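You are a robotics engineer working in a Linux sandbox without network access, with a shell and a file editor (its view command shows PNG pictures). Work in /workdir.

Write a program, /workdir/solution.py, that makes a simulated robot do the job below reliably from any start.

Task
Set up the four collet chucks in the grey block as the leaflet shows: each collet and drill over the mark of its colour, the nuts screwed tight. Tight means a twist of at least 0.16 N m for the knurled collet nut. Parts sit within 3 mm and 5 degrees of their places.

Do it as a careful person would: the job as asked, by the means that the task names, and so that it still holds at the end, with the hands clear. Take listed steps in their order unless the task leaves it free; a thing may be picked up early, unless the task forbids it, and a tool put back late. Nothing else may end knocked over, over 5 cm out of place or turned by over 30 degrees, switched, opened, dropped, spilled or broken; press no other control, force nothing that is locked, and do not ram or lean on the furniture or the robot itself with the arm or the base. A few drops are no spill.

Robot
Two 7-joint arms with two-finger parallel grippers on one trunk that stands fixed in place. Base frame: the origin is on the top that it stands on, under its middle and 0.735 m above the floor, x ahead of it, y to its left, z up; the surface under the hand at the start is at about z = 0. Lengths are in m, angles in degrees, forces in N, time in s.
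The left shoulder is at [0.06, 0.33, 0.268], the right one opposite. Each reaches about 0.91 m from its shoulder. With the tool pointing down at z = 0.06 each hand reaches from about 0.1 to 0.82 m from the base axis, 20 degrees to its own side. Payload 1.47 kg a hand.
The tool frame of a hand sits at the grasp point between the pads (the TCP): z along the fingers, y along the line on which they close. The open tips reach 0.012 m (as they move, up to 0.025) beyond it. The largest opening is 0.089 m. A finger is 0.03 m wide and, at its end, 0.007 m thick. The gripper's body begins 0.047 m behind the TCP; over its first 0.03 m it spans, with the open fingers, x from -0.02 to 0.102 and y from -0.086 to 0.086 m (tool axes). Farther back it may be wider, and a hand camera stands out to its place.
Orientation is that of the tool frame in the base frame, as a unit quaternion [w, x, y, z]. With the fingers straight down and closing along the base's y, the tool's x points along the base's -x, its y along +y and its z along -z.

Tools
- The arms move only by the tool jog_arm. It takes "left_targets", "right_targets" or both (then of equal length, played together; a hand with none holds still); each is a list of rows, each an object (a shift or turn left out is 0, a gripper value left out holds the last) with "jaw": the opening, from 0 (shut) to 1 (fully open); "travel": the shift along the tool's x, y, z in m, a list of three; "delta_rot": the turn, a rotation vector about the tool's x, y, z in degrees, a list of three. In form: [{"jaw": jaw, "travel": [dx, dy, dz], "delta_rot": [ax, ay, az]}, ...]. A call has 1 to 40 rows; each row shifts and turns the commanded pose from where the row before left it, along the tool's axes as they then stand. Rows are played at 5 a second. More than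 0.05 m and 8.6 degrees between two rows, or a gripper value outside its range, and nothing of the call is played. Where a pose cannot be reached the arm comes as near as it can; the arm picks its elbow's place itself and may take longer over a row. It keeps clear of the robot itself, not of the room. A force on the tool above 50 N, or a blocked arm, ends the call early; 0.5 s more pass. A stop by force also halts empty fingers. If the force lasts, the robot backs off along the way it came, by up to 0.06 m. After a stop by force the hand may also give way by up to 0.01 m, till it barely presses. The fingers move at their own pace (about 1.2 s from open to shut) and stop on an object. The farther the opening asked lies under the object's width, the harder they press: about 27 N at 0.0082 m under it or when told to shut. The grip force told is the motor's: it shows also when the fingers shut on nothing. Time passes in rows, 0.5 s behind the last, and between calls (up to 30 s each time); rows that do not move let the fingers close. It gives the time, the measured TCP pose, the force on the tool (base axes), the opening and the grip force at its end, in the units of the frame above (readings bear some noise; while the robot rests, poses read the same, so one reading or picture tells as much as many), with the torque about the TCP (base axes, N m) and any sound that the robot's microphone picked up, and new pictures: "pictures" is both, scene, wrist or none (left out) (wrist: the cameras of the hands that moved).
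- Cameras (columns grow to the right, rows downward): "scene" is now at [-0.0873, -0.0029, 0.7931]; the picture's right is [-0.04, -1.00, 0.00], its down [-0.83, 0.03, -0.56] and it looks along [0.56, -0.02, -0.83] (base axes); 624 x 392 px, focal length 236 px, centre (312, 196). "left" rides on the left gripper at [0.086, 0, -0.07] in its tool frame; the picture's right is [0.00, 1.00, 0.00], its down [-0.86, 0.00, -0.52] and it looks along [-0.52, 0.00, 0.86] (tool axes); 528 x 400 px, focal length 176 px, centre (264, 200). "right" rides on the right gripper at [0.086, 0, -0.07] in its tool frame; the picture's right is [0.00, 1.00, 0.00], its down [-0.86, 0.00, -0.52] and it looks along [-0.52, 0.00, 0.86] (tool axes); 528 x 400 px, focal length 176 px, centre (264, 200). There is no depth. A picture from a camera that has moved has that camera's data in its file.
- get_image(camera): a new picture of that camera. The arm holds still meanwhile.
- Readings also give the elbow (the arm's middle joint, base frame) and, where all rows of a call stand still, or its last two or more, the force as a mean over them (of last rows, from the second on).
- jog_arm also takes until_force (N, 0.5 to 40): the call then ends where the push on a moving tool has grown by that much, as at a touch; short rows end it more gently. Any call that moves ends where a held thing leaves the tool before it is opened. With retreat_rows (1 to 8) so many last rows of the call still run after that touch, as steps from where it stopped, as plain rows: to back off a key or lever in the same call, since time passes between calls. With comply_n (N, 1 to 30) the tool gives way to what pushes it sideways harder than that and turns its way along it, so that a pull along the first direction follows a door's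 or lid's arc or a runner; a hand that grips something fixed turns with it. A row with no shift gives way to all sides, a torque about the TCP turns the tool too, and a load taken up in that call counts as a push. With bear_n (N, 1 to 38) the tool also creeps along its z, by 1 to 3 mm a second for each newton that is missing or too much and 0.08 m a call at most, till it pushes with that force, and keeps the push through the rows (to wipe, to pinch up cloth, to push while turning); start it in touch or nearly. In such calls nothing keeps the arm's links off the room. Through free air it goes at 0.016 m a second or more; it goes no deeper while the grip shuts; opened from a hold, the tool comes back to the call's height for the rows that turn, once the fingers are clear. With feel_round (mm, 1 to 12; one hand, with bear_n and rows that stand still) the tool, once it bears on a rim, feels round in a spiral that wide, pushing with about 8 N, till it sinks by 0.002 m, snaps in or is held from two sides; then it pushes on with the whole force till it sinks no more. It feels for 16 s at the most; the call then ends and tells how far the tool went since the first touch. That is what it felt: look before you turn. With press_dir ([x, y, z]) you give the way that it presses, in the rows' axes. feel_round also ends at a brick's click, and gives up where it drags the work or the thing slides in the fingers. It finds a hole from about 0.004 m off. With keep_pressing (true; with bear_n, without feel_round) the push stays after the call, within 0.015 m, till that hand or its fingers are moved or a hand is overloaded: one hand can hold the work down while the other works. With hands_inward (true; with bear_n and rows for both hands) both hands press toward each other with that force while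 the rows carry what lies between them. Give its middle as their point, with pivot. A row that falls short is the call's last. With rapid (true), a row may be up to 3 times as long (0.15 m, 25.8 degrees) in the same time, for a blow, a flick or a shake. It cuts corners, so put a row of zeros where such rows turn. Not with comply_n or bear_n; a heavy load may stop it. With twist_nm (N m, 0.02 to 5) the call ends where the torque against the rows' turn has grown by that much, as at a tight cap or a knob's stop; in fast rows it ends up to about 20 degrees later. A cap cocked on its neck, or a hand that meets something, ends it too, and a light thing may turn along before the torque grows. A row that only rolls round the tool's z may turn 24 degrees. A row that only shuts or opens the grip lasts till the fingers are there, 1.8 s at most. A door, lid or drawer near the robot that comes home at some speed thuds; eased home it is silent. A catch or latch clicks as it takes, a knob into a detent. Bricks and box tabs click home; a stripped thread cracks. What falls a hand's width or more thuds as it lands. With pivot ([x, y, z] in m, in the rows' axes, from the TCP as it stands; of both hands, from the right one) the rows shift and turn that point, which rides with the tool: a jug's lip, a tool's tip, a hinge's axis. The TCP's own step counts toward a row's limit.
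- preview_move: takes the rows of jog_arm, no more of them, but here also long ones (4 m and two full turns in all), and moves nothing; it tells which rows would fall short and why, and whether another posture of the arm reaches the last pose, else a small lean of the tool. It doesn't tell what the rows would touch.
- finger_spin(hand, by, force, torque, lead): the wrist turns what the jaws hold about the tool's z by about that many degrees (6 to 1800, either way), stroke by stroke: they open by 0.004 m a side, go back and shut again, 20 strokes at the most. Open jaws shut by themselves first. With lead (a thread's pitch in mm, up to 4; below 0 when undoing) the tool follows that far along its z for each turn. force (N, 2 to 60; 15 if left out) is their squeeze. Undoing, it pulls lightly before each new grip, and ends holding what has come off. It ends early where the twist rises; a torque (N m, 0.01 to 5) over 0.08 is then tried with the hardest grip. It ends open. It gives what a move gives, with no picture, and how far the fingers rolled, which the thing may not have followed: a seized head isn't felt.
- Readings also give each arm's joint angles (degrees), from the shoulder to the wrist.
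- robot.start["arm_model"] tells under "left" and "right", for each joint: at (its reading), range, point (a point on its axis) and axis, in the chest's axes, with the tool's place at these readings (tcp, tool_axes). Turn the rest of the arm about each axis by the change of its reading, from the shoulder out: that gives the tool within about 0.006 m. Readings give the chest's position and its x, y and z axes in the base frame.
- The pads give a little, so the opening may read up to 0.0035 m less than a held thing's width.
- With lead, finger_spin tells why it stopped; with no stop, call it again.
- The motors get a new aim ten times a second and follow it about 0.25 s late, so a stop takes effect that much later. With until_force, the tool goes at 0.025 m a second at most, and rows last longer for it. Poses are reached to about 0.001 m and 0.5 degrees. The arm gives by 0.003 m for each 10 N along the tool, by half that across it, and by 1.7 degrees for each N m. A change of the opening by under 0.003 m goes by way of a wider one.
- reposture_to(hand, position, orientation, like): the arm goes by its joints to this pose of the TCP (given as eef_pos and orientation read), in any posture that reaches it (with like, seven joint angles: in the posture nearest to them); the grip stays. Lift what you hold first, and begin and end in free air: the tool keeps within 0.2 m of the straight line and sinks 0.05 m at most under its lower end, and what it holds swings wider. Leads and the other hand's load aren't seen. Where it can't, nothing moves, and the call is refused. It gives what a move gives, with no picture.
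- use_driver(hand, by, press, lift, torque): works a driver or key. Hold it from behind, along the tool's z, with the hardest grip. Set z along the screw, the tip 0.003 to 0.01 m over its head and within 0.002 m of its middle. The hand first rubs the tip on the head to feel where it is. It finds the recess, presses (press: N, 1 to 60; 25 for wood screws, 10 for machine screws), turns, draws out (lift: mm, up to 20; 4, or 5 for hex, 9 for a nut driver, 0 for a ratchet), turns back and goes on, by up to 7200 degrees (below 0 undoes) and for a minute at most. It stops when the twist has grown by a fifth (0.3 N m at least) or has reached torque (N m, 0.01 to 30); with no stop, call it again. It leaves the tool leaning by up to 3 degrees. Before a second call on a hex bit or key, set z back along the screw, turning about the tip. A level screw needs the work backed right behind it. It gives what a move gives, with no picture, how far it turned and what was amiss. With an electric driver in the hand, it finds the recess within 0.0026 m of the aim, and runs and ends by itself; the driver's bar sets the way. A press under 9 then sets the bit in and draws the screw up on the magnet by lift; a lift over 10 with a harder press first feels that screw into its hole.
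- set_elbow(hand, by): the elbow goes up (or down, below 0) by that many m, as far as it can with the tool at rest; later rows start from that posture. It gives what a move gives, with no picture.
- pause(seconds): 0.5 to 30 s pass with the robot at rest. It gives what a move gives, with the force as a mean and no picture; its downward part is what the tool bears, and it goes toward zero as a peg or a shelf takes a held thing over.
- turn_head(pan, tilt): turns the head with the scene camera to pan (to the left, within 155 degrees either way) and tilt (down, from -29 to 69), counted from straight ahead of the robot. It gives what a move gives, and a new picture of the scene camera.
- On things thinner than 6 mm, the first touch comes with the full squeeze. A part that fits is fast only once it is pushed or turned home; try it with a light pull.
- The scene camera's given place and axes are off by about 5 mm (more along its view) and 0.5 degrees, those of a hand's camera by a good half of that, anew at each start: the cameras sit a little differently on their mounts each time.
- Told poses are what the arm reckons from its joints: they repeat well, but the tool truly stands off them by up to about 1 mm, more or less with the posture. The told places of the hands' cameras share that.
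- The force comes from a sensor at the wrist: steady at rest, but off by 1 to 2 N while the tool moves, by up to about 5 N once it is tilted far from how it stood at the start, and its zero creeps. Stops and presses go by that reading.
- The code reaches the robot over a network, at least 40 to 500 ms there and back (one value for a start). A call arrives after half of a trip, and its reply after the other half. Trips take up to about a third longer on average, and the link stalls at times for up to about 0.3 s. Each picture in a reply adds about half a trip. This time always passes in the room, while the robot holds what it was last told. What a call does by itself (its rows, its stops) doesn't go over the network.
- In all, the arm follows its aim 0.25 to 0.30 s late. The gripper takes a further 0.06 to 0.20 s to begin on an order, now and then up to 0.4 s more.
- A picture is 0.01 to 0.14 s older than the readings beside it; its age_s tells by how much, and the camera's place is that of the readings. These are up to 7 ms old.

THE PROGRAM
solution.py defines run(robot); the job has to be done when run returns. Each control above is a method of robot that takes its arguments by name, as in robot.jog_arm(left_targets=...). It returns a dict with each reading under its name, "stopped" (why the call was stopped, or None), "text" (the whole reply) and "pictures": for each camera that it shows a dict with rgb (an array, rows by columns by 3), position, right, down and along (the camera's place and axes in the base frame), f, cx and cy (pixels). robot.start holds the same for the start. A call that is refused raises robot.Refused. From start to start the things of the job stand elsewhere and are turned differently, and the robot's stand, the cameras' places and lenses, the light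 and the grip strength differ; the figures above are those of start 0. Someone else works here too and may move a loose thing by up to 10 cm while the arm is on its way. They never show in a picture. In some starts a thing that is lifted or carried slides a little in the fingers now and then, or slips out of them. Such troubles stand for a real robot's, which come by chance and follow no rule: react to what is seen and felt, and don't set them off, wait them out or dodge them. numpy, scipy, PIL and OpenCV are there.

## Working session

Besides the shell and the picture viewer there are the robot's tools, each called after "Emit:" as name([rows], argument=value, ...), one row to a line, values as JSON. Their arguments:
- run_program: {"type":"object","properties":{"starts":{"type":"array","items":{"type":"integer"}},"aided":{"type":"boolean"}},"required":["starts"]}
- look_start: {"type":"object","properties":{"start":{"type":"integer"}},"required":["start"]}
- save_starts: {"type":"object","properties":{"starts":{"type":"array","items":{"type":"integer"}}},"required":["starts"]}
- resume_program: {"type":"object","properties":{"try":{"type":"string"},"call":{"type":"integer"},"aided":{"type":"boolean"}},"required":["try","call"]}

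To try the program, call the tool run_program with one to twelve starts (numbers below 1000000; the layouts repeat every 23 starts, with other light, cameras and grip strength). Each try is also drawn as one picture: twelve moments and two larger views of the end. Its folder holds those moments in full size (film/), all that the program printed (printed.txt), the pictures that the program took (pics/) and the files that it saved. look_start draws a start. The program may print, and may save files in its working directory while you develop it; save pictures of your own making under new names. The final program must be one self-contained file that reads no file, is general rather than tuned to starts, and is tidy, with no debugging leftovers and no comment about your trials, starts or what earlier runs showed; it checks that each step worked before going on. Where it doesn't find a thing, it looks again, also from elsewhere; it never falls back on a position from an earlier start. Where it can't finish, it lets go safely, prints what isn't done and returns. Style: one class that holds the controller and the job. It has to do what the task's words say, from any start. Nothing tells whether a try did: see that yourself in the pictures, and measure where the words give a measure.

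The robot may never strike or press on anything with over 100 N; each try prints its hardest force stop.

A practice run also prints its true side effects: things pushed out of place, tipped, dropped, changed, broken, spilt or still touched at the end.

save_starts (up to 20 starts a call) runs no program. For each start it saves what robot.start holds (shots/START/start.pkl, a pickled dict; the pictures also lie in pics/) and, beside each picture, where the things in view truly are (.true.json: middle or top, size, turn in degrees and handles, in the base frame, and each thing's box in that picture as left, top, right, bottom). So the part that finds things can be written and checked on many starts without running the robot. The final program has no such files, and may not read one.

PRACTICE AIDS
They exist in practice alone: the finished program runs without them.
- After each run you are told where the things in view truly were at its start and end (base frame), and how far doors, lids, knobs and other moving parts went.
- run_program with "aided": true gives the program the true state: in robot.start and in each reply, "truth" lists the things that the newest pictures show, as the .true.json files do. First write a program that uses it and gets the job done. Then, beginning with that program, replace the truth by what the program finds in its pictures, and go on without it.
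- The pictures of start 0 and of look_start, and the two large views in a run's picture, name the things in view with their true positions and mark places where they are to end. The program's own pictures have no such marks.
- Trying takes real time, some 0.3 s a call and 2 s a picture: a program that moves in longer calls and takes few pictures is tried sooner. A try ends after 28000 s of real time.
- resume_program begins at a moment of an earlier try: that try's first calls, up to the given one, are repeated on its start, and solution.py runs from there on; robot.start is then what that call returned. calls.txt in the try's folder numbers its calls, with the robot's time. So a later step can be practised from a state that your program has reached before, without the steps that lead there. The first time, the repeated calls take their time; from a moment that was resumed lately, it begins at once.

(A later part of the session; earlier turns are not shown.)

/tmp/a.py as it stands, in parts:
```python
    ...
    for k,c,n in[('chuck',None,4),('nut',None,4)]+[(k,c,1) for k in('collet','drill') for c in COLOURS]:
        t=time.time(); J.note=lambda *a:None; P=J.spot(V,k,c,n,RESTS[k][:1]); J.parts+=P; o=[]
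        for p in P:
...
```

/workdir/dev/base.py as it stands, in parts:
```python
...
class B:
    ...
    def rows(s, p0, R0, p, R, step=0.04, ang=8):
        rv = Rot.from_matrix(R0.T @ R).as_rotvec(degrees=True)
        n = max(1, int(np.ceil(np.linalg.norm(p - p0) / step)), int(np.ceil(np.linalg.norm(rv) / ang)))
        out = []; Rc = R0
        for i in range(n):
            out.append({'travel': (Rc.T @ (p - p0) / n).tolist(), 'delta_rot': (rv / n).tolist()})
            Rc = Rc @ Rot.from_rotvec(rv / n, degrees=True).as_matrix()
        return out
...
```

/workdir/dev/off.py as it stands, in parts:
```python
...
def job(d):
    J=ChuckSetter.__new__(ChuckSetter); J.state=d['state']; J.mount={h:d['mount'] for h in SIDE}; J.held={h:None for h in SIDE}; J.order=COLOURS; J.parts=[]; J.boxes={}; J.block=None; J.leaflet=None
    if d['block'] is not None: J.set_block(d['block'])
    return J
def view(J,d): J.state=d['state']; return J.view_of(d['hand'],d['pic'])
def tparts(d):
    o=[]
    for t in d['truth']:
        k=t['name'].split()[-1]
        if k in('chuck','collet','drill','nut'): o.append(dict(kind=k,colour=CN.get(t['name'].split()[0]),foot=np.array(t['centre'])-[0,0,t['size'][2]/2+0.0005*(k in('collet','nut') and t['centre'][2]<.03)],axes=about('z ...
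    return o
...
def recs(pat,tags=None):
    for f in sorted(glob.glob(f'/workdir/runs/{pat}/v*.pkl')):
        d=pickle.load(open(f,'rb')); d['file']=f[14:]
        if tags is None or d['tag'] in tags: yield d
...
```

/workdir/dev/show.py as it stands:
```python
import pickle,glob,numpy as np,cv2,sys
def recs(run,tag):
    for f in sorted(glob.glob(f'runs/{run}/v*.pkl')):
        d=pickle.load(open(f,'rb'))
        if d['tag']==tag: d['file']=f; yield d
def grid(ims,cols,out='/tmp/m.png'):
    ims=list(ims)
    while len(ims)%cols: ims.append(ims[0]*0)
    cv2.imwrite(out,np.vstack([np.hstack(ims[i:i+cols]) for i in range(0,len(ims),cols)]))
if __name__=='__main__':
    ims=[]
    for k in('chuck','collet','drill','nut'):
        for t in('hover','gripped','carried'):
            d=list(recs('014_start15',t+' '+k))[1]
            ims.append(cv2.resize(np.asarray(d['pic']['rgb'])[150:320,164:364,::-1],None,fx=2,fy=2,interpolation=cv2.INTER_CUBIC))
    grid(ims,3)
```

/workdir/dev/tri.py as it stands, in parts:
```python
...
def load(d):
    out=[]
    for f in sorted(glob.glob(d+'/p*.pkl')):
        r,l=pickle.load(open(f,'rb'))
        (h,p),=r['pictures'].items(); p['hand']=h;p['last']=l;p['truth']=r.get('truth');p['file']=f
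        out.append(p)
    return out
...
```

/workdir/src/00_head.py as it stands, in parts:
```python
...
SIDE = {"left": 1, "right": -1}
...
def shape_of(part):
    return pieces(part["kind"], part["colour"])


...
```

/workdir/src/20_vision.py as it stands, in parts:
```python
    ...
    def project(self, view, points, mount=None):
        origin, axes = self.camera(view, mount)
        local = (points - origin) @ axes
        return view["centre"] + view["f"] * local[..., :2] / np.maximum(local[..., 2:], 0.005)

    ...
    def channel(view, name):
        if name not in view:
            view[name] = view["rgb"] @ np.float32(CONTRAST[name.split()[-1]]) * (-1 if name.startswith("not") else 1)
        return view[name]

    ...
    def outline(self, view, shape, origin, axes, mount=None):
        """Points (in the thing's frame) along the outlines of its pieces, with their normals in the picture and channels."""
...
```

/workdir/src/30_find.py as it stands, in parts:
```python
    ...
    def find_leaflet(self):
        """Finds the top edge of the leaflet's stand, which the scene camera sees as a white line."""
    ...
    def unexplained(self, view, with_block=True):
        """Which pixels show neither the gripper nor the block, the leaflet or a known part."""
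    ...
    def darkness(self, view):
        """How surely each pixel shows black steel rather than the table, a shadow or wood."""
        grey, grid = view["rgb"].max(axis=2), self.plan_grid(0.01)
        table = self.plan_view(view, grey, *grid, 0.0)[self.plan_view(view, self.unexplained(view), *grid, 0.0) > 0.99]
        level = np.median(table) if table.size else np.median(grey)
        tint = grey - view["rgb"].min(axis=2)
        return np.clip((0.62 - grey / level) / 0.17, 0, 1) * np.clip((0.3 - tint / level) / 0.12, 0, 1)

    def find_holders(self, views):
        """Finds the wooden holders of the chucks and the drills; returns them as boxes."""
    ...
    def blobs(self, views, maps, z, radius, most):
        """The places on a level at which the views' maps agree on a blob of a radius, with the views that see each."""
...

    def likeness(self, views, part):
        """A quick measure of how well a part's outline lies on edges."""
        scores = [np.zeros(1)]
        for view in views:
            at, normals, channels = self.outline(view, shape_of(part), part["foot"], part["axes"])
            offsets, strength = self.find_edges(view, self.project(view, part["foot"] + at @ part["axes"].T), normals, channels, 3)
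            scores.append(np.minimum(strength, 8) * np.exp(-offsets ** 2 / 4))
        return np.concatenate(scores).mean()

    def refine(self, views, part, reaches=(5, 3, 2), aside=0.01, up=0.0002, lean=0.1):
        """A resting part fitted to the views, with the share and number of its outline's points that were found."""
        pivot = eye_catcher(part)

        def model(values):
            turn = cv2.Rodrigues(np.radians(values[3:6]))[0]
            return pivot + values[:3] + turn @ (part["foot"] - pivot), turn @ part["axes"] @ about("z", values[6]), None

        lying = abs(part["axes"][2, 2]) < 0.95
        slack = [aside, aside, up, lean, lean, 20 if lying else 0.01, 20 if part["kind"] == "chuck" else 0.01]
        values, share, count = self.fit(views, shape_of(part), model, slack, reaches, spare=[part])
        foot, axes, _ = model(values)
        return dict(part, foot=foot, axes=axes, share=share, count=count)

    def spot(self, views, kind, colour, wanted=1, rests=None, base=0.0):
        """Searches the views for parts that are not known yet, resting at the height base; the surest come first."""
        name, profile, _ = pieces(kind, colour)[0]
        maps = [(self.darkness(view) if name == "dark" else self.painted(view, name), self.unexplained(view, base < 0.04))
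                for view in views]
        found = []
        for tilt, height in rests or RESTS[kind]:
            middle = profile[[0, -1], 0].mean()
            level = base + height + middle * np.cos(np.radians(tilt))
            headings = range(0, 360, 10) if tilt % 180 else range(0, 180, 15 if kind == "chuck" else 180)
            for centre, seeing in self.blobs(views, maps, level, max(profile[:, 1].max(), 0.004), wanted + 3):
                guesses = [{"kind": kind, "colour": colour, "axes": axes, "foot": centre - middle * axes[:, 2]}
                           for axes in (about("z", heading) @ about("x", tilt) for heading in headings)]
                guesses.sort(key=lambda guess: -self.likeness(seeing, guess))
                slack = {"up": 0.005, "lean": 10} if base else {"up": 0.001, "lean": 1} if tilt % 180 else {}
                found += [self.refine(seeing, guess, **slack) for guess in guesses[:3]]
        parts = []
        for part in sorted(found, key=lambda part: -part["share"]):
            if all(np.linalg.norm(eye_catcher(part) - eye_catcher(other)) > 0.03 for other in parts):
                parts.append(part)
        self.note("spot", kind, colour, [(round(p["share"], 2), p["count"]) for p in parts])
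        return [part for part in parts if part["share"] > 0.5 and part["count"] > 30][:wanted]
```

```bash
cd /workdir; cat dev/aided_job.py; echo ------; sed -n 1,80p dev/exp_ins.py; nproc; free -g
```

```text
    def run(self):
        self.unwind()
        self.find_block()
        self.truth_all()
        self.calibrate('left'); 
        for p in ([0.47,0.3,0.2,180,0],[0.34,0.32,0.2,180,0]): self.travel('left',np.array(p)+[0,self.block[1]-0.04,0,0,0]); self.tag='survey';self.look('left')
        self.park('left')
        self.calibrate('right')
        for p in ([0.46,-0.2,0.2,180,0],[0.40,-0.28,0.2,180,0]): self.travel('right',np.array(p)+[0,self.block[1]-0.04,0,0,0]); self.tag='survey';self.look('right')
        self.truth_all()
        def yaws(c,w=130): return sorted(np.arange(c-w,c+w+1,10),key=lambda y:abs(y-c))
        def pick(h,part,z,lean,gap,cand,hover):
            for i in range(4):
                self.truth_all()
                f=part['foot'].copy()
                g=self.best_pose(h,[[f[0],f[1],f[2]+z,y,lean] for y in cand],gap,spare=[part])
                if g is None: raise Trouble('no grasp')
                self.travel(h,raised(g,hover),gap=gap); self.tag='hover '+part['kind']; self.look(h); self.truth_all()
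                if np.linalg.norm(part['foot']-f)>0.002: self.note('MOVED at hover',part['kind'],f,part['foot']); continue
                self.lower(h,g[2],4,0.005); self.tag='around '+part['kind']; self.look(h); self.truth_all()
                if np.linalg.norm(part['foot']-f)>0.002: self.note('MOVED at grasp',part['kind'],f,part['foot']); self.move(h,raised(g,hover)); continue
                break
            w=self.set_gap(h,0); self.tag='gripped '+part['kind']; self.look(h); self.truth_all()
            p,R=self.measured(h); part['in']=R.T@(part['foot']-p)-TIP
            r=self.columns(part)[0][2]
            part['outline']=np.array([part['in']+R.T@[r*np.cos(a),r*np.sin(a),0] for a in np.arange(0,6.3,.5)])
            self.held[h]=part; self.note('picked',part['kind'],part['colour'],g,w,part['in']*1000)
            self.move(h,raised(g,0.04),step=0.012)
            return g
        def check(h,part,colour):
            self.tag='carried '+part['kind']; v=self.look(h); self.truth_all()
            p,R=self.measured(h); d=R.T@(part['foot']-p)-TIP-part['in']
            self.note('  inhand',d*1000,part['tilt'],self.gap(h))
            if np.linalg.norm(d)>0.0018 or part['tilt']>1.5: self.note('SLIP')
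            if np.linalg.norm(d)>0.02 or self.gap(h)<0.002: raise Trouble('lost')
            return self.station_in(v,colour)-(R@d)[:2]*(np.linalg.norm(d)>0.0018)
        def release(h,part,gap,up):
            self.set_gap(h,gap); self.held[h]=None; part['placed']=True
            self.move(h,raised(self.pose[h],up),step=0.02); self.tag='placed '+part['kind']; self.look(h); self.truth_all()
            self.note('  placed',part['foot'],part['tilt'],part['yaw'])
        def chuck(h,colour):
            part=max([p for p in self.parts if p['kind']=='chuck' and not p.get('placed')],key=lambda p:p['foot'][1])
            turn=wrapped(self.block[2]+90-part['yaw'],180)
            g=pick(h,part,0.058,0,0.05,yaws(195-turn/2,30),0.045)
            turn=wrapped(self.block[2]+90-part['yaw']-turn,180)+turn
            s=self.station(colour); self.travel(h,[*s,0.058+0.06,g[3]+turn,0])
            s=check(h,part,colour); self.move(h,[*s,0.058+0.05,g[3]+turn,0],step=0.004,until_force=6)
            z=self.lower(h,0.058,6); self.note('  z',z-0.058)
            release(h,part,0.05,0.05)
        def collet(h,colour):
            part,=[p for p in self.parts if p['kind']=='collet' and p['colour']==colour]
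            g=pick(h,part,0.0225,0,0.042,yaws(180),0.03)
            s=self.station(colour); self.travel(h,[*s,0.0225+0.11,170,0])
            s=check(h,part,colour); self.move(h,[*s,0.0225+0.105,170,0],step=0.004)
            z=self.lower(h,0.086,3); self.note('  z',z-0.0225)
            release(h,part,0.042,0.03)
        def drill(h,colour):
            part,=[p for p in self.parts if p['kind']=='drill' and p['colour']==colour]
            g=pick(h,part,0.055,0,0.024,[y for y in yaws(180) if abs(wrapped(y-self.row,180))>25],0.07)
            s=self.station(colour); self.travel(h,[*s,0.055+0.12,170,0])
            s=check(h,part,colour)
            y=self.best_pose(h,[[*s,0.125,y,0] for y in yaws(150,60)],0.024,spare=[p for p in self.parts if p['kind']!='drill'])[3]
            self.move(h,[*s,0.055+0.12,y,0],[*s,0.055+0.115,y,0],step=0.004)
            z=self.lower(h,0.119,3,0.002); self.note('  z',z-0.055,y)
            release(h,part,0.024,0.07)
        def nut(h,colour):
            part=max([p for p in self.parts if p['kind']=='nut' and not p.get('placed')],key=lambda p:p['foot'][1])
            s=self.station(colour)
            cand=sorted(yaws(180),key=lambda y:max(0.5,self.stretch(h,np.array([*part['foot'],y,-26])))+abs(y-180)*1e-4)
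            g=pick(h,part,0.0095,-26,0.058,cand,0.045)
            self.travel(h,[*s,0.0095+0.085+DRILL_LENGTH[colour],180,-26])
            s=check(h,part,colour); self.move(h,[*s,0.0095+0.075+DRILL_LENGTH[colour],180,-26],step=0.004)
            self.lower(h,0.12,3,0.005); z=self.lower(h,0.09,3,0.002); self.note('  z',z-0.0095)
            self.set_gap(h,0.05); self.held[h]=None; part['placed']=True
            self.tag='placed nut'; self.look(h); self.truth_all(); self.note('  placed',part['foot'],part['tilt'],part['yaw'])
            self.screw(h,part,s)
        last='right'
        for f,order in((chuck,self.order[::-1]),(collet,self.order),(drill,self.order),(nut,self.order[::-1])):
            for colour in order:
                if colour in self.done: continue
                h='right' if f is chuck or (f is nut and self.station(colour)[1]<0.03) else 'left'
                if h!=last: self.park(last); last=h
                try: f(h,colour)
                except Trouble as e:
                    self.note('TROUBLE',f.__name__,colour,e); self.done.add(colour); part=self.held[h]; self.held[h]=None
                    self.state=self.robot.pause(seconds=1); self.tag='trouble'; self.look(h)
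                    self.pose[h],self.aim[h]=self.measured_pose(h),self.measured(h)
                    self.set_gap(h,0.05); self.move(h,at_height(self.pose[h],0.22)); self.tag='trouble'; self.look(h)
                    if part: part['placed']=True; self.note('   lies',part['foot'],part['tilt'])
        self.park(h)

    def screw(self,h,part,s):
        P=lambda y:np.array([*s,0.089,y,-40])
        pts=self.hand_points(0.05)
        own=[p for p in self.parts if p['kind']!='drill' and np.linalg.norm(p['foot'][:2]-s)<0.02]
        lo=hi=180+self.block[2]
        ok=lambda y:self.reaches(h,P(y)) and self.stretch(h,P(y))>0.3 and self.room(P(y),pts,own)>0.004 and abs(y-180)<85
        while ok(lo-1): lo-=1
        while ok(hi+1): hi+=1
        self.note('  sweep',lo,hi)
        self.move(h,P(180),step=0.004)
        def twist():
            p,R=self.measured(h); return self.state[h+'_ft_torque'][2]+np.cross(p-[*s,0],self.force(h))[2]
        tot=0
        for i in range(1):
            self.move(h,P(hi)); t0=twist(); self.set_gap(h,0); f0=self.force(h); t1=twist()
            if tot+hi-lo<1030:
                st=self.move(h,P(lo),twist_nm=0.2)
                self.note('    stroke',round(tot),f0,self.force(h),t0,t1,twist(),self.gap(h),st)
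            else:
                y=hi
                while y>lo and abs(twist()-t0)<self.limit:
                    y=max(lo,y-max(4,1040-(tot+hi-y))); self.move(h,P(y)); self.note('      fine',tot+hi-y,self.force(h),twist()-t0,self.gap(h))
            tot+=hi-self.pose[h][3]; t=twist()
            self.set_gap(h,0.05)
            if abs(t-twist())>self.limit*0.85 or tot>1200: break
        self.note('  screwed',tot,t-twist())
        self.move(h,P(180)); self.tag='tight nut'; self.look(h); self.truth_all(); self.note('  tight',part['foot'],part['tilt'],part['yaw'])
        self.move(h,P(180)+[0.045,0,0.03,0,0],step=0.015)

    limit=0.35; tag=''; count=0
    def note(self,*a):
        print('%6.1f'%self.state['time_s'],*[np.round(x,4).tolist() if isinstance(x,(np.ndarray,float,np.floating)) else x for x in a],file=open('log.txt','a'))
    def jog(self,hand,rows,**o):
        for first in range(0, len(rows), 40):
            self.state = self.robot.jog_arm(**{hand + "_targets": rows[first:first + 40]}, **o)
            for l in self.state['text'].split('\n'):
                if not l.startswith(('left_','right_','chest','head','time_s','left joints allow','right joints allow','stops so','hardest')) and 'as was asked' not in l: self.note('   >',l[:250],self.state[hand+'_joint angles'],self.state[hand+'_eef_pos'])
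            e=self.state['right_elbow']; l=self.state['left_elbow']
            self.ext=np.minimum(getattr(self,'ext',np.ones(3)),[e[1] if self.block is not None else 1,e[0],l[0]])
            if self.held[hand] and 'truth' in self.state:
                part=self.held[hand]; self.last_truth=self.state['truth']; self.truth_all(); p,R=self.measured(hand); d=R.T@(part['foot']-p)-TIP-part['in']
                if np.linalg.norm(d)>0.002 and self.state[hand+'_finger_force']>3: self.note('     shift',d*1000,part['tilt'],self.gap(hand),self.state[hand+'_finger_force'],self.force(hand),p)
            if self.state["stopped"]: break
        return self.state["stopped"]
    def look(self,hand):
        r=self.robot.get_image(camera=hand); self.last_truth=r['truth']; self.count+=1
        self.truth_all()
        import pickle
        pickle.dump(dict(hand=hand,tag=self.tag,pic={k:v for k,v in r['pictures'][hand].items()},truth=r['truth'],state={k:v for k,v in self.state.items() if k not in('pictures','truth','text')},mount=self.mount[hand],block=self.block,parts=self.parts),open('v%03d.pkl'%self.count,'wb'))
        self.tag=''
        return self.view_of(hand,r['pictures'][hand])
    def truth_all(self):
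        C={'six':'red','eight':'yellow','ten':'green','twelve':'blue'}
        if not hasattr(self,'seen0'): self.seen0=1; T=self.robot.start['truth']+self.last_truth
        else: T=self.last_truth
        rest=[];used=[]
        for t in T:
            kind=t['name'].split()[-1]; c=np.array(t['centre'])
            if kind in('board','block'):
                self.boxes[t['name']]=(c[:2],t['yaw'],np.array(t['size'][:2])/2,t['foot_top_z'][1]); continue
            if kind=='leaflet': self.leaf=t; continue
            if kind not in('chuck','collet','drill','nut'): self.note('other',t); continue
            colour=C.get(t['name'].split()[0]); d=dict(kind=kind,colour=colour,foot=c-[0,0,t['size'][2]/2],yaw=t['yaw'],tilt=t['tilt'])
            if kind=='drill' and not hasattr(self,'row'): self.row=t['yaw']
            m=[p for p in self.parts if p['kind']==kind and p['colour']==colour and (colour or np.linalg.norm(p['foot']-d['foot'])<0.015)]
            if m: m[0].update(d); used.append(id(m[0]))
            elif colour or sum(p['kind']==kind for p in self.parts)<4: self.parts.append(d); used.append(id(d))
            else: rest.append(d)
        for d in rest:
            m=[p for p in self.parts if p['kind']==d['kind'] and id(p) not in used]
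            if m:
                p=min(m,key=lambda p:np.linalg.norm(p['foot']-d['foot'])-any(p is q for q in self.held.values())); p.update(d); used.append(id(p))


def run(robot):
    job=ChuckSetter(robot)
    try: job.run()
    except Trouble as e:
        print('TROUBLE',e,job.state['text'][-600:]); job.state=robot.pause(seconds=2); robot.get_image(camera='scene')
    print('elbow extremes',job.ext,getattr(job,'leaf',None))
------
    def run(self):
        self.unwind()
        self.find_block()
        self.truth_all()
        self.calibrate('left'); 
        for p in ([0.47,0.3,0.2,180,0],[0.34,0.32,0.2,180,0]): self.travel('left',np.array(p)+[0,self.block[1]-0.04,0,0,0]); self.tag='survey';self.look('left')
        self.park('left')
        self.calibrate('right')
        for p in ([0.46,-0.2,0.2,180,0],[0.40,-0.28,0.2,180,0]): self.travel('right',np.array(p)+[0,self.block[1]-0.04,0,0,0]); self.tag='survey';self.look('right')
        self.truth_all()
        def yaws(c,w=130): return sorted(np.arange(c-w,c+w+1,10),key=lambda y:abs(y-c))
        def pick(h,part,z,lean,gap,cand,hover):
            for i in range(4):
                self.truth_all()
                f=part['foot'].copy()
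                g=self.best_pose(h,[[f[0],f[1],f[2]+z,y,lean] for y in cand],gap,spare=[part])
                if g is None: raise Trouble('no grasp')
                self.travel(h,raised(g,hover),gap=gap); self.tag='hover '+part['kind']; self.look(h); self.truth_all()
                if np.linalg.norm(part['foot']-f)>0.002: self.note('MOVED at hover',part['kind'],f,part['foot']); continue
                self.lower(h,g[2],4,0.005); self.tag='around '+part['kind']; self.look(h); self.truth_all()
                if np.linalg.norm(part['foot']-f)>0.002: self.note('MOVED at grasp',part['kind'],f,part['foot']); self.move(h,raised(g,hover)); continue
                break
            w=self.set_gap(h,0); self.tag='gripped '+part['kind']; self.look(h); self.truth_all()
            p,R=self.measured(h); part['in']=R.T@(part['foot']-p)-TIP
            r=self.columns(part)[0][2]
            part['outline']=np.array([part['in']+R.T@[r*np.cos(a),r*np.sin(a),0] for a in np.arange(0,6.3,.5)])
            self.held[h]=part; self.note('picked',part['kind'],part['colour'],g,w,part['in']*1000)
            self.move(h,raised(g,0.04),step=0.012)
            return g
        def check(h,part,colour):
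            self.tag='carried '+part['kind']; v=self.look(h); self.truth_all()
            p,R=self.measured(h); d=R.T@(part['foot']-p)-TIP-part['in']
            self.note('  inhand',d*1000,part['tilt'],self.gap(h))
            if np.linalg.norm(d)>0.0018 or part['tilt']>1.5: self.note('SLIP')
            if np.linalg.norm(d)>0.02 or self.gap(h)<0.002: raise Trouble('lost')
            return self.station_in(v,colour)-(R@d)[:2]*(np.linalg.norm(d)>0.0018)
        def release(h,part,gap,up):
            self.set_gap(h,gap); self.held[h]=None; part['placed']=True
            self.move(h,raised(self.pose[h],up),step=0.02); self.tag='placed '+part['kind']; self.look(h); self.truth_all()
            self.note('  placed',part['foot'],part['tilt'],part['yaw'])
        def trials(h,part,s,yaw,lean,grip,rim,seat,cases,force):
            for dx,dy,dyaw,mode in cases:
                P=np.array([s[0]+dx/1000,s[1]+dy/1000,grip+rim+0.005,yaw+dyaw,lean]); self.move(h,P,step=0.01); f0=self.force(h); m0=np.array(self.state[h+'_ft_torque']); t0=self.state['time_s']
                if mode in 'LY':
                    z=self.lower(h,grip+seat-0.004,force)
                    if mode=='Y' and z>grip+seat+0.002:
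                        Q=self.pose[h]; self.note('  rails',z-grip-seat,part['yaw']); self.move(h,Q+[0,0,0,8,0],Q-[0,0,0,8,0],turn=1.0,bear_n=4,twist_nm=0.2); self.note('  yaw',self.pose[h][3]-Q[3])
                else:
                    st=self.jog(h,[{},{}],bear_n=force,feel_round=4,press_dir=(self.aim[h][1].T@-UP).round(3).tolist())
                    self.pose[h],self.aim[h]=self.measured_pose(h),self.measured(h)
                m=self.measured_pose(h); p,R=self.measured(h)
                self.note('T',part['kind'],dx,dy,dyaw,mode,'->',((m[:3]-[*s,grip+seat])*1000).round(1),self.force(h)-f0,np.array(self.state[h+'_ft_torque'])-m0,'foot',part['foot'][2],part['tilt'],part['yaw'],'t',round(self.state['time_s']-t0,1))
                self.move(h,at_height(self.pose[h],grip+rim+0.005),step=0.008); p,R=self.measured(h)
                self.note('       after',((R.T@(part['foot']-p)-TIP-part['in'])*1000).round(1),part['tilt'],((self.measured_pose(h)-self.pose[h])[:3]*1000).round(1))
            self.move(h,[*s,grip+rim+0.005,yaw,lean]); self.jog(h,[{},{}],bear_n=force,feel_round=4,press_dir=(self.aim[h][1].T@-UP).round(3).tolist())
            self.pose[h],self.aim[h]=self.measured_pose(h),self.measured(h)
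        C=[(1,0,0,'L'),(-1,0,0,'L'),(2,0,0,'L'),(0,-2,0,'L'),(0,3,0,'L'),(0,0,0,'F'),(2,0,0,'F'),(-2,2,0,'F'),(0,-3.5,0,'F')]
        h='right'; colour='red'; s=np.array([0.41,0.04-0.1125])
        part=max([p for p in self.parts if p['kind']=='chuck'],key=lambda p:p['foot'][1])
        turn=wrapped(90-part['yaw'],180)
        g=pick(h,part,0.058,0,0.05,yaws(195-turn/2,30),0.045); self.travel(h,[*s,0.058+0.06,g[3]+turn,0])
        trials(h,part,s,g[3]+turn,0,0.058,0.044,0.006,[(0,0,3,'Y'),(0,0,-5,'Y'),(0,0,6,'Y')],10); release(h,part,0.05,0.05)
        self.park(h); h='left'
        part,=[p for p in self.parts if p['kind']=='collet' and p['colour']==colour]
        g=pick(h,part,0.0235,0,0.042,yaws(180),0.03); self.travel(h,[*s,0.0235+0.11,170,0])
        trials(h,part,s,170,0,0.0235,0.092,0.070,C[2:],6); release(h,part,0.042,0.03)
        part,=[p for p in self.parts if p['kind']=='drill' and p['colour']==colour]
        g=pick(h,part,0.055,0,0.024,[y for y in yaws(180) if abs(wrapped(y-self.row,180))>25],0.07); self.travel(h,[*s,0.055+0.12,170,0])
        trials(h,part,s,170,0,0.055,0.105,0.070,C,5); release(h,part,0.024,0.07)
        self.park(h); h='right'
        part=min([p for p in self.parts if p['kind']=='nut'],key=lambda p:p['foot'][1])
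        g=pick(h,part,0.0095,-26,0.058,yaws(180),0.045); self.travel(h,[*s,0.0095+0.085+DRILL_LENGTH[colour],180,-26]); self.lower(h,0.12,3,0.005)
        trials(h,part,s,180,-26,0.0095,0.105,0.0865,C,6)

    def screw(self,h,part,s):
        P=lambda y:np.array([*s,0.089,y,-40])
        pts=self.hand_points(0.05)
        own=[p for p in self.parts if p['kind']!='drill' and np.linalg.norm(p['foot'][:2]-s)<0.02]
        lo=hi=180+self.block[2]
        ok=lambda y:self.reaches(h,P(y)) and self.stretch(h,P(y))>0.3 and self.room(P(y),pts,own)>0.004 and abs(y-180)<85
2
               total        used        free      shared  buff/cache   available
Mem:               3           0           3           0           0           3
Swap:              0           0           0
```

View /workdir/start0/pics/000_scene.png

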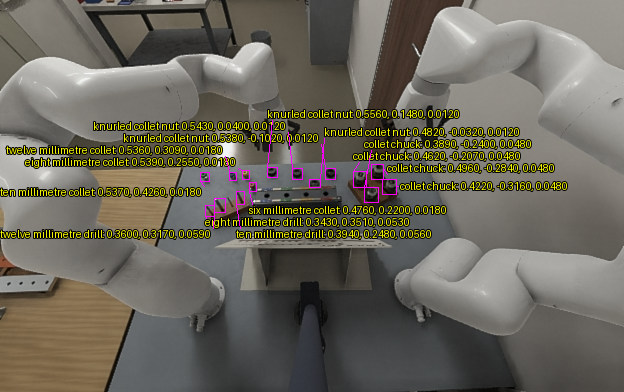

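```bash
cd /workdir; cat lay.py | head -30; ls shots; cat > /tmp/l.py <<'E'
import json,glob,numpy as np
for s in range(23):
    T={}
    for f in glob.glob(f'/workdir/shots/{s}/pics/*.true.json'):
        d=json.load(open(f)); d=d if isinstance(d,list) else d.get('things',d)
        for t in d: T[(t['name'],tuple(np.round(t['centre'],2)))]=t
    o={}
    for t in T.values(): o.setdefault(t['name'].split()[-1] if 'block' not in t['name'] else t['name'].split()[0][:5],[]).append(t)
    print(s,' | '.join(k+' '+' '.join('(%d,%d%s)'%(t['centre'][0]*100,t['centre'][1]*100,',%d'%t['yaw'] if k not in('nut','collet') else '') for t in v) for k,v in sorted(o.items()) if k not in('drill','chuck')))
E
python3 /tmp/l.py
```

```text
import json,glob,pickle
for s in range(23):
    T={}
    for f in glob.glob(f'shots/{s}/pics/*.true.json'):
        for t in json.load(open(f))['things']:
            T[(t['name'],tuple(t['centre']))]=t
    d=pickle.load(open(f'shots/{s}/start.pkl','rb'))
    print('---',s,d['left_eef_pos'],d['right_eef_pos'],d['head pan, tilt'],d['chest position'],len(T))
    for key in ['chuck','nut','e collet','drill']:
        print('  ',key,[(k[0].split()[0] if key in('e collet','drill') else '',*k[1],T[k]['yaw']) for k in sorted(T) if k[0].endswith(key)])
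    print('  other',[ (k,T[k]) for k in T if not any(k[0].endswith(x) for x in ['chuck','nut','e collet','drill'])])
0
1
10
11
12
13
14
15
16
17
18
19
2
20
21
22
23
3
30
31
37
38
4
5
53
54
6
60
7
8
9
0 collet (47,22) (53,25) (53,42) (53,30) | nut (53,-10) (48,-3) (54,4) (55,14)
1 collet (56,24) (46,41) (54,30) (37,20) | nut (48,-7) (46,1) (54,4) (53,12)
2 collet (46,22) (48,34) (55,37) (52,28) | nut (51,-7) (52,0) (48,8) (53,18)
3 collet (56,28) (51,32) (46,34) (44,27) | nut (54,-9) (54,0) (47,15) (55,10)
4 collet (56,22) (45,35) (53,39) (39,22) | nut (48,-10) (51,-1) (52,5) (46,21)
5 collet (55,20) (47,37) (52,38) (38,21) | nut (55,-9) (48,-5) (54,0) (47,20)
6 board (39,-30,58) | collet (56,26) (48,38) (41,44) (46,33) | nut (52,-11) (50,-3) (54,9) (42,24)
7 collet (54,9) (49,14) (50,22) (43,23) | nut (53,-20) (46,-8) (55,-10) (50,0)
8 board (49,-23,98) | collet (54,30) (41,36) (44,41) (43,29) | leaflet (21,-3,87) | nut (54,-9) (47,0) (54,3) (55,11)
9 collet (56,15) (43,32) (49,33) (51,11) | nut (53,-17) (46,-15) (53,-7) (51,1)
10 collet (52,21) (49,36) (43,41) (52,26) | nut (46,3) (54,1) (53,8) (48,15)
11 collet (52,23) (44,39) (53,31) (57,16) | nut (48,-9) (48,-1) (50,7) (51,14)
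12 board (41,-30,91) | collet (42,25) (52,31) (47,34) (42,31) | nut (47,-11) (55,-5) (50,3) (52,17)
13 collet (50,32) (50,27) (44,43) (44,27) | nut (50,-6) (54,0) (47,3) (53,21)
14 collet (51,21) (44,39) (55,32) (45,28) | nut (53,-9) (53,0) (51,7) (48,15)
15 collet (56,12) (42,32) (55,28) (53,20) | nut (50,-16) (53,-8) (54,-2) (48,13)
16 collet (57,28) (44,34) (50,42) (45,22) | nut (56,-7) (47,-5) (52,6) (53,15)
17 collet (46,16) (55,27) (50,37) (48,23) | nut (53,-11) (52,-3) (46,10) (54,16)
18 collet (56,20) (48,41) (44,42) (43,25) | nut (55,-8) (47,-4) (51,2) (49,14)
19 collet (54,27) (42,41) (56,33) (44,34) | nut (49,-8) (49,1) (50,9) (48,20)
20 collet (56,31) (39,28) (46,43) (53,18) | nut (51,-12) (54,-3) (54,4) (47,21)
21 collet (51,13) (38,30) (44,26) (50,20) | nut (50,-17) (49,-10) (55,-1) (52,5)
22 collet (56,30) (41,41) (47,41) (44,28) | nut (52,-10) (49,-2) (52,7) (49,21)
```

```bash
cd /workdir; cat > /tmp/b.py <<'E'
exec(open('/workdir/dev/off.py').read())
run=sys.argv[1]
D=list(recs(run)); S=[d for d in D[:15]]; J=job(S[-1]); J.mount={h:[d for d in S if d['hand']==h][-1]['mount'] for h in SIDE}
class Rb:
    def get_image(s,camera): return pickle.load(open('shots/%s/start.pkl'%run.split('start')[1],'rb'))
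J.robot=Rb(); J.find_leaflet()
V=[view(J,d) for d in S]
ims=[]
for i in (0,1,6,7,13,14):
    v=V[i]; ims.append(np.clip(v['rgb'][...,::-1],0,255).astype(np.uint8))
for i in (0,1,13):
    v=V[i]; ims.append(np.dstack([J.darkness(v)*255,J.unexplained(v)*80,J.darkness(v)*255]).astype(np.uint8))
cv2.imwrite('/tmp/m.png',np.vstack([np.hstack(ims[k:k+3]) for k in (0,3,6)]))
E
python3 /tmp/b.py 012_start0
```

```text
(no output)
```

View /tmp/m.png

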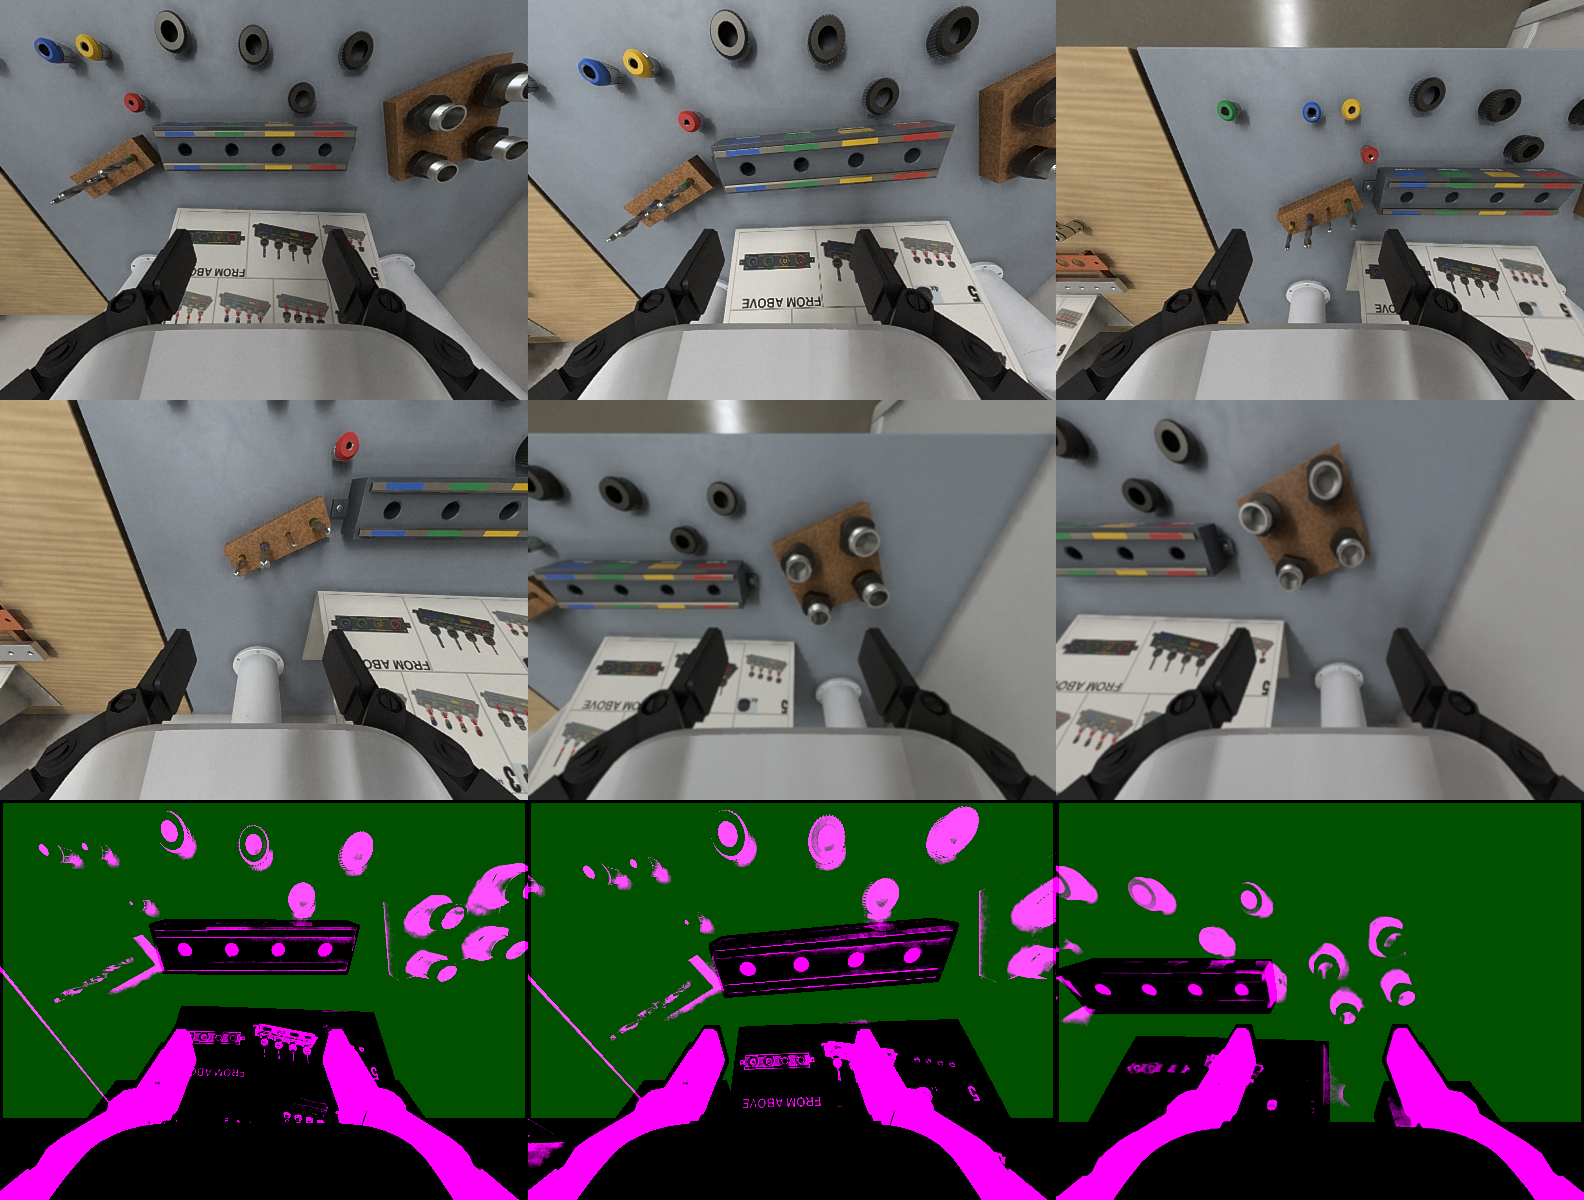

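```bash
cd /workdir; cat > /tmp/b.py <<'E'
exec(open('/workdir/dev/off.py').read())
for run in sys.argv[1:]:
    D=list(recs(run)); S=[d for d in D[:15]]; J=job(S[-1]); J.mount={h:[d for d in S if d['hand']==h][-1]['mount'] for h in SIDE}
    class Rb:
        def get_image(s,camera): return pickle.load(open('shots/%s/start.pkl'%run.split('start')[1],'rb'))
    J.robot=Rb(); J.find_leaflet()
    V=[view(J,d) for d in S]; T={}
    for d in S:
        for p in tparts(d): T[p['kind'],tuple(p['foot'])]=p
    J.find_holders(V)
    for k in('chuck','nut'):
        maps=[(J.darkness(v),J.unexplained(v)) for v in V]
        z={'chuck':.053,'nut':.0115}[k]
        for c,seeing in J.blobs(V,maps,z,.0225,10):
            q=min([q for q in T.values() if q['kind']==k],key=lambda q:np.linalg.norm((q['foot']-c)[:2]))
            e=(c-q['foot'])[:2]*1000
            if np.linalg.norm(e)<25:
                p=J.refine(seeing,q); print(run,k,c*1000,e,len(seeing),'from truth',(p['foot']-q['foot'])*1000,round(p['share'],2),p['count'])
            else: print(run,k,c*1000,'--')
E
python3 /tmp/b.py 012_start0 014_start7
```

```text
012_start0 chuck [ 390.5  -229.06   53.  ] [ 1.5  10.94] 3 from truth [-0.64  0.68 -0.08] 0.69 204
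012_start0 chuck [ 458.   -197.56   53.  ] [-4.    9.44] 3 from truth [-0.67 -0.25 -0.11] 0.64 185
012_start0 chuck [ 429.5  -310.06   53.  ] [7.5  5.94] 2 from truth [ 0.54 -0.32 -0.01] 0.8 210
012_start0 chuck [470.   -40.06  53.  ] --
012_start0 chuck [414.5  210.44  53.  ] --
012_start0 chuck [528.5   55.94  53.  ] --
012_start0 chuck [ 501.5  -278.56   53.  ] [5.5  5.44] 2 from truth [-0.43 -0.45 -0.05] 0.86 276
012_start0 chuck [525.5  -83.56  53.  ] --
012_start0 chuck [534.5  136.94  53.  ] --
012_start0 chuck [470.   501.44  53.  ] --
012_start0 nut [ 534.5  -106.06   11.5 ] [-3.5  -4.06] 3 from truth [-0.71  0.05 -0.27] 0.88 241
012_start0 nut [476.   -35.56  11.5 ] [-6.   -3.56] 3 from truth [-0.55 -0.29  0.04] 0.81 252
012_start0 nut [539.    36.44  11.5 ] [-4.   -3.56] 3 from truth [ 0.25 -0.32 -0.07] 0.75 270
012_start0 nut [551.   142.94  11.5 ] [-5.   -5.06] 3 from truth [ 0.55 -0.55  0.04] 0.61 143
012_start0 nut [ 369.5  -266.56   11.5 ] --
012_start0 nut [ 449.   -227.56   11.5 ] --
012_start0 nut [396.5  223.94  11.5 ] --
012_start0 nut [489.5  538.94  11.5 ] --
012_start0 nut [ 405.5  -127.06   11.5 ] --
014_start7 chuck [ 390.5  -327.06   53.  ] [4.5  9.94] 3 from truth [-1.03  1.2  -0.26] 0.57 150
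014_start7 chuck [ 324.5  -376.56   53.  ] [5.5  4.44] 2 from truth [ 0.71 -0.72 -0.02] 0.78 166
014_start7 chuck [ 377.   -445.56   53.  ] [11.    5.44] 2 from truth [ 0.9   0.12 -0.  ] 0.81 172
014_start7 chuck [ 441.5  -400.56   53.  ] [8.5  5.44] 2 from truth [ 0.08  0.2  -0.03] 0.89 244
014_start7 chuck [393.5  107.94  53.  ] --
014_start7 chuck [494.     5.94  53.  ] --
014_start7 chuck [ 518.   -186.06   53.  ] --
014_start7 chuck [465.5  -63.06  53.  ] --
014_start7 chuck [536.   -84.06  53.  ] --
014_start7 nut [ 528.5  -204.06   11.5 ] [-2.5  -3.06] 3 from truth [ 0.71  0.11 -0.1 ] 0.63 167
014_start7 nut [ 548.   -109.56   11.5 ] [-4.   -1.56] 3 from truth [-0.4   0.9   0.05] 0.69 275
014_start7 nut [467.   -85.56  11.5 ] [ 0.   -0.56] 3 from truth [-0.03  1.21  0.05] 0.81 209
014_start7 nut [498.5   -1.56  11.5 ] [-3.5  -3.56] 3 from truth [ 0.28  0.63 -0.02] 0.73 245
014_start7 nut [ 368.   -360.06   11.5 ] --
014_start7 nut [371.   124.44  11.5 ] --
014_start7 nut [ 359.   -457.56   11.5 ] --
014_start7 nut [ 294.5  -406.56   11.5 ] --
014_start7 nut [ 408.5  -225.06   11.5 ] --
014_start7 nut [494.   439.44  11.5 ] --
```

```bash
cd /workdir; python3 lay.py | grep -E "^  chuck" | head -8 | cut -c1-250; python3 - <<'E'
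import re
s=open('/workdir/src/30_find.py').read()
a=s.index('    def likeness'); b=s.index('    def refine')
s=s[:a]+'''    def slopes(self, view, name):
        """How steeply a channel falls at each pixel, along the columns and the rows."""
        if ("slopes", name) not in view:
            smooth = cv2.GaussianBlur(self.channel(view, name), (0, 0), 0.8)
            view["slopes", name] = -np.dstack(np.gradient(smooth)[::-1]) * view["free"][..., None]
        return view["slopes", name]

    def likeness(self, views, part, shifts):
        """A quick measure of how well a part's outline lies on edges, for each of the shifts."""
        scores = []
        for view in views:
            at, normals, channels = self.outline(view, shape_of(part), part["foot"], part["axes"])
            pixels = self.project(view, part["foot"] + at @ part["axes"].T + shifts[:, None]).astype(np.float32)
            for name in set(channels):
                chosen = channels == name
                slope = cv2.remap(self.slopes(view, "dark" if name == "any" else name), pixels[:, chosen], None, cv2.INTER_LINEAR)
                fall = (slope * normals[chosen]).sum(axis=2)
                scores.append(np.tanh((np.abs(fall) if name == "any" else fall) / 5))
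        return np.concatenate(scores, axis=1).mean(axis=1)

    def likeliest(self, views, guesses, spread, step=0.0015, plane=np.eye(3)[:2]):
        """The guesses, each shifted within a plane to where it matches the views best; the best come first."""
        line = np.arange(-spread, spread + step / 2, step)
        shifts = np.array(list(itertools.product(line, line))) @ plane
        scores = [self.likeness(views, guess, shifts) for guess in guesses]
        return sorted((dict(guess, foot=guess["foot"] + shifts[score.argmax()], likeness=score.max())
                       for guess, score in zip(guesses, scores)), key=lambda guess: -guess["likeness"])

'''+s[b:]
s=s.replace('''                guesses.sort(key=lambda guess: -self.likeness(seeing, guess))
''','''                guesses = self.likeliest(seeing, guesses, 0.015 if name == "dark" else 0.0045)
''').replace("self.refine(seeing, guess, **slack) for guess in guesses[:3]","self.refine(seeing, guess, (3, 2), **slack) for guess in guesses[:2]")
s=s.replace('''(round(p["share"], 2), p["count"])''','''(round(p["share"], 2), p["count"], round(float(p["likeness"]), 2))''')
open('/workdir/src/30_find.py','w').write(s)
E
sed -i 's/J.note=lambda \*a:None; P=J.spot/J.note=lambda *a:print("        ",*[tuple(map(float,x)) for x in a[3]]); P=J.spot/' /tmp/a.py; python3 /tmp/a.py
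```

```text
012_start0 [124.   0. 265.] 1.3418684005737305
[(array([372.96, 291.09]), 26, array([27.19, 84.68])), (array([ 442.8 , -253.37]), 24, array([72.89, 78.88]))] 0.23580455780029297
{'chuck board': ([0.442, -0.262], 114.0, [0.144, 0.14, 0.034]), 'drill block': ([0.369, 0.299], 116.0, [0.156, 0.052, 0.032])}
         (0.87, 278.0, 0.8) (0.81, 212.0, 0.76) (0.7, 205.0, 0.24) (0.55, 175.0, 0.2) (0.31, 203.0, 0.37) (0.23, 168.0, 0.38) (0.16, 140.0, 0.33)
  chuck None [-0.4 -0.4]-1.4 0.87 [ 0.5 -0.3]1.7 0.81 [-0.6  0.7]1.5 0.70 [-0.5 -0.3]-0.8 0.55 3.5s
         (0.87, 239.0, 0.96) (0.8, 249.0, 0.76) (0.75, 270.0, 0.82) (0.32, 43.0, 0.3) (0.23, 67.0, 0.35) (0.21, 6.0, 0.27) (0.11, 19.0, 0.21)
  nut None [-0.7  0. ] 0.87 [-0.6 -0.3] 0.80 [ 0.3 -0.3] 0.75 0.9s
         (0.67, 168.0, 0.92)
  collet red [0.3 0.3] 0.67 0.5s
         (0.76, 161.0, 0.97)
  collet yellow [-0.1  0.2] 0.76 0.5s
        
  collet green 0.4s
         (0.72, 170.0, 0.85) (0.18, 18.0, 0.28)
  collet blue [0.  0.6] 0.72 0.5s
         (0.56, 110.0, 0.62)
  drill red [0.1 0.3] 0.56 0.5s
         (0.6, 71.0, 0.68)
  drill yellow [ 1.7 -0.6] 0.60 0.4s
         (0.5, 114.0, 0.63)
  drill green [0.4 0.6] 0.50 0.5s
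         (0.57, 78.0, 0.45)
  drill blue [ 1.6 -0.7] 0.57 0.5s
014_start7 [139.  30. 265.] 1.3777177333831787
[(array([ 383.37, -384.17]), 34, array([81.86, 76.34])), (array([378.  , 199.44]), 90, array([82., 31.]))] 0.21067309379577637
{'drill block': ([0.372, 0.206], 89.0, [0.156, 0.052, 0.032])}
         (0.9, 246.0, 0.81) (0.82, 174.0, 0.77) (0.8, 168.0, 0.82) (0.68, 222.0, 0.4) (0.33, 216.0, 0.34) (0.22, 185.0, 0.36) (0.22, 116.0, 0.23)
  chuck None [0.1 0.2]-1.7 0.90 [0.9 0.1]-1.1 0.82 [ 0.8 -0.7]-1.0 0.80 [-0.2  0.5]-2.0 0.68 3.1s
         (0.81, 208.0, 0.79) (0.72, 242.0, 0.78) (0.71, 280.0, 0.72) (0.64, 168.0, 0.66) (0.5, 23.0, 0.31) (0.27, 46.0, 0.37) (0.12, 21.0, 0.23)
  nut None [-0.   1.2] 0.81 [0.3 0.7] 0.72 [-0.4  0.9] 0.71 [0.8 0.1] 0.64 1.0s
         (0.84, 176.0, 0.93)
  collet red [0.1 0.8] 0.84 0.5s
         (0.89, 169.0, 0.94)
  collet yellow [-0.3  0.3] 0.89 0.5s
         (0.74, 136.0, 0.81)
  collet green [-0.7  0. ] 0.74 0.5s
         (0.39, 95.0, 0.47) (0.15, 14.0, 0.21)
  collet blue 0.5s
         (0.58, 109.0, 0.53)
  drill red [0.9 0.5] 0.58 0.5s
         (0.71, 87.0, 0.69)
  drill yellow [-1.6  1.2] 0.71 0.5s
         (0.49, 112.0, 0.64)
  drill green 0.5s
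         (0.59, 65.0, 0.33) (0.26, 53.0, 0.31) (0.24, 48.0, 0.24)
  drill blue [1.3 0.2] 0.59 0.6s
014_start15 [127.  60. 265.] 1.3882062435150146
[(array([365.96, 192.54]), 82, array([80.73, 33.62])), (array([ 391.59, -347.53]), 69, array([83.16, 70.29])), (array([ 656.  , -242.43]), 90, array([107.,  63.]))] 0.20556235313415527
{'chuck board': ([0.387, -0.358], 69.0, [0.144, 0.14, 0.034])}
         (0.82, 222.0, 0.86) (0.77, 183.0, 0.85) (0.72, 435.0, 0.59) (0.6, 199.0, 0.2) (0.25, 197.0, 0.5) (0.24, 190.0, 0.41) (0.22, 191.0, 0.4)
  chuck None [-0.7 -0.5]-0.1 0.82 [-0.1 -0. ]1.9 0.77 [-0.7 -0.4]-1.5 0.72 [-0.8  0. ]-1.7 0.60 3.8s
         (0.76, 287.0, 0.82) (0.76, 292.0, 0.76) (0.68, 249.0, 0.82) (0.61, 210.0, 0.61) (0.27, 24.0, 0.6) (0.23, 25.0, 0.33) (0.09, 16.0, 0.23)
  nut None [-1.5  1. ] 0.76 [-0.3  0.7] 0.76 [-1.8 -0.8] 0.68 [-1.1  0. ] 0.61 1.0s
         (0.8, 185.0, 0.96)
  collet red [-0.9  0.3] 0.80 0.5s
         (0.92, 100.0, 0.96)
  collet yellow [-0.7  0.5] 0.92 0.5s
         (0.91, 137.0, 0.96)
  collet green [-0.6  0.3] 0.91 0.4s
         (0.77, 189.0, 0.93) (0.21, 24.0, 0.27)
  collet blue [-0.6  0.2] 0.77 0.6s
         (0.5, 98.0, 0.68)
  drill red 0.5s
         (0.71, 85.0, 0.73)
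  drill yellow [-1.2 -0.7] 0.71 0.5s
         (0.55, 121.0, 0.73)
  drill green [-0.3  0.2] 0.55 0.5s
         (0.52, 65.0, 0.43)
  drill blue [-1.  -0.4] 0.52 0.5s
014_start8 [157. -48. 265.] 1.2979865074157715
[(array([277.6, 349.5]), 72, array([81.95, 43.37])), (array([ 477., -228.]), 9, array([51.08, 80.35]))] 0.2073662281036377
{'chuck board': ([0.496, -0.232], 98.0, [0.144, 0.14, 0.034]), 'drill block': ([0.259, 0.36], 71.0, [0.156, 0.052, 0.032])}
         (0.87, 253.0, 0.81) (0.82, 275.0, 0.6) (0.79, 498.0, 0.73) (0.6, 247.0, 0.29) (0.19, 69.0, 0.17) (0.14, 132.0, 0.29)
  chuck None [-0.4 -1.3]0.1 0.87 [-0.4 -1.7]-0.4 0.82 [-0.3 -1.6]1.1 0.79 [-0.7 -1.1]2.2 0.60 3.1s
         (0.91, 265.0, 0.94) (0.85, 11.0, 0.29) (0.67, 252.0, 0.78) (0.64, 183.0, 0.74) (0.63, 215.0, 0.54) (0.15, 32.0, 0.25)
  nut None [ 0.  -1.2] 0.91 [ 0.7 -0.2] 0.67 [ 0.1 -0.3] 0.64 [ 0.5 -0.2] 0.63 0.9s
         (0.67, 155.0, 0.96)
  collet red [ 1.2 -0.7] 0.67 0.5s
         (0.92, 147.0, 0.97)
  collet yellow [1.  0.6] 0.92 0.5s
         (0.94, 109.0, 0.91) (0.16, 32.0, 0.19)
  collet green [0.9 0.3] 0.94 0.5s
         (0.7, 228.0, 0.74)
  collet blue [ 1.  -0.2] 0.70 0.6s
         (0.83, 77.0, 0.76)
  drill red [0.2 0.5] 0.83 0.4s
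         (0.7, 68.0, 0.76)
  drill yellow [0.4 0.2] 0.70 0.4s
         (0.67, 172.0, 0.57)
  drill green [0.6 0.4] 0.67 0.5s
         (0.74, 87.0, 0.81)
  drill blue [1.3 0.1] 0.74 0.5s
```

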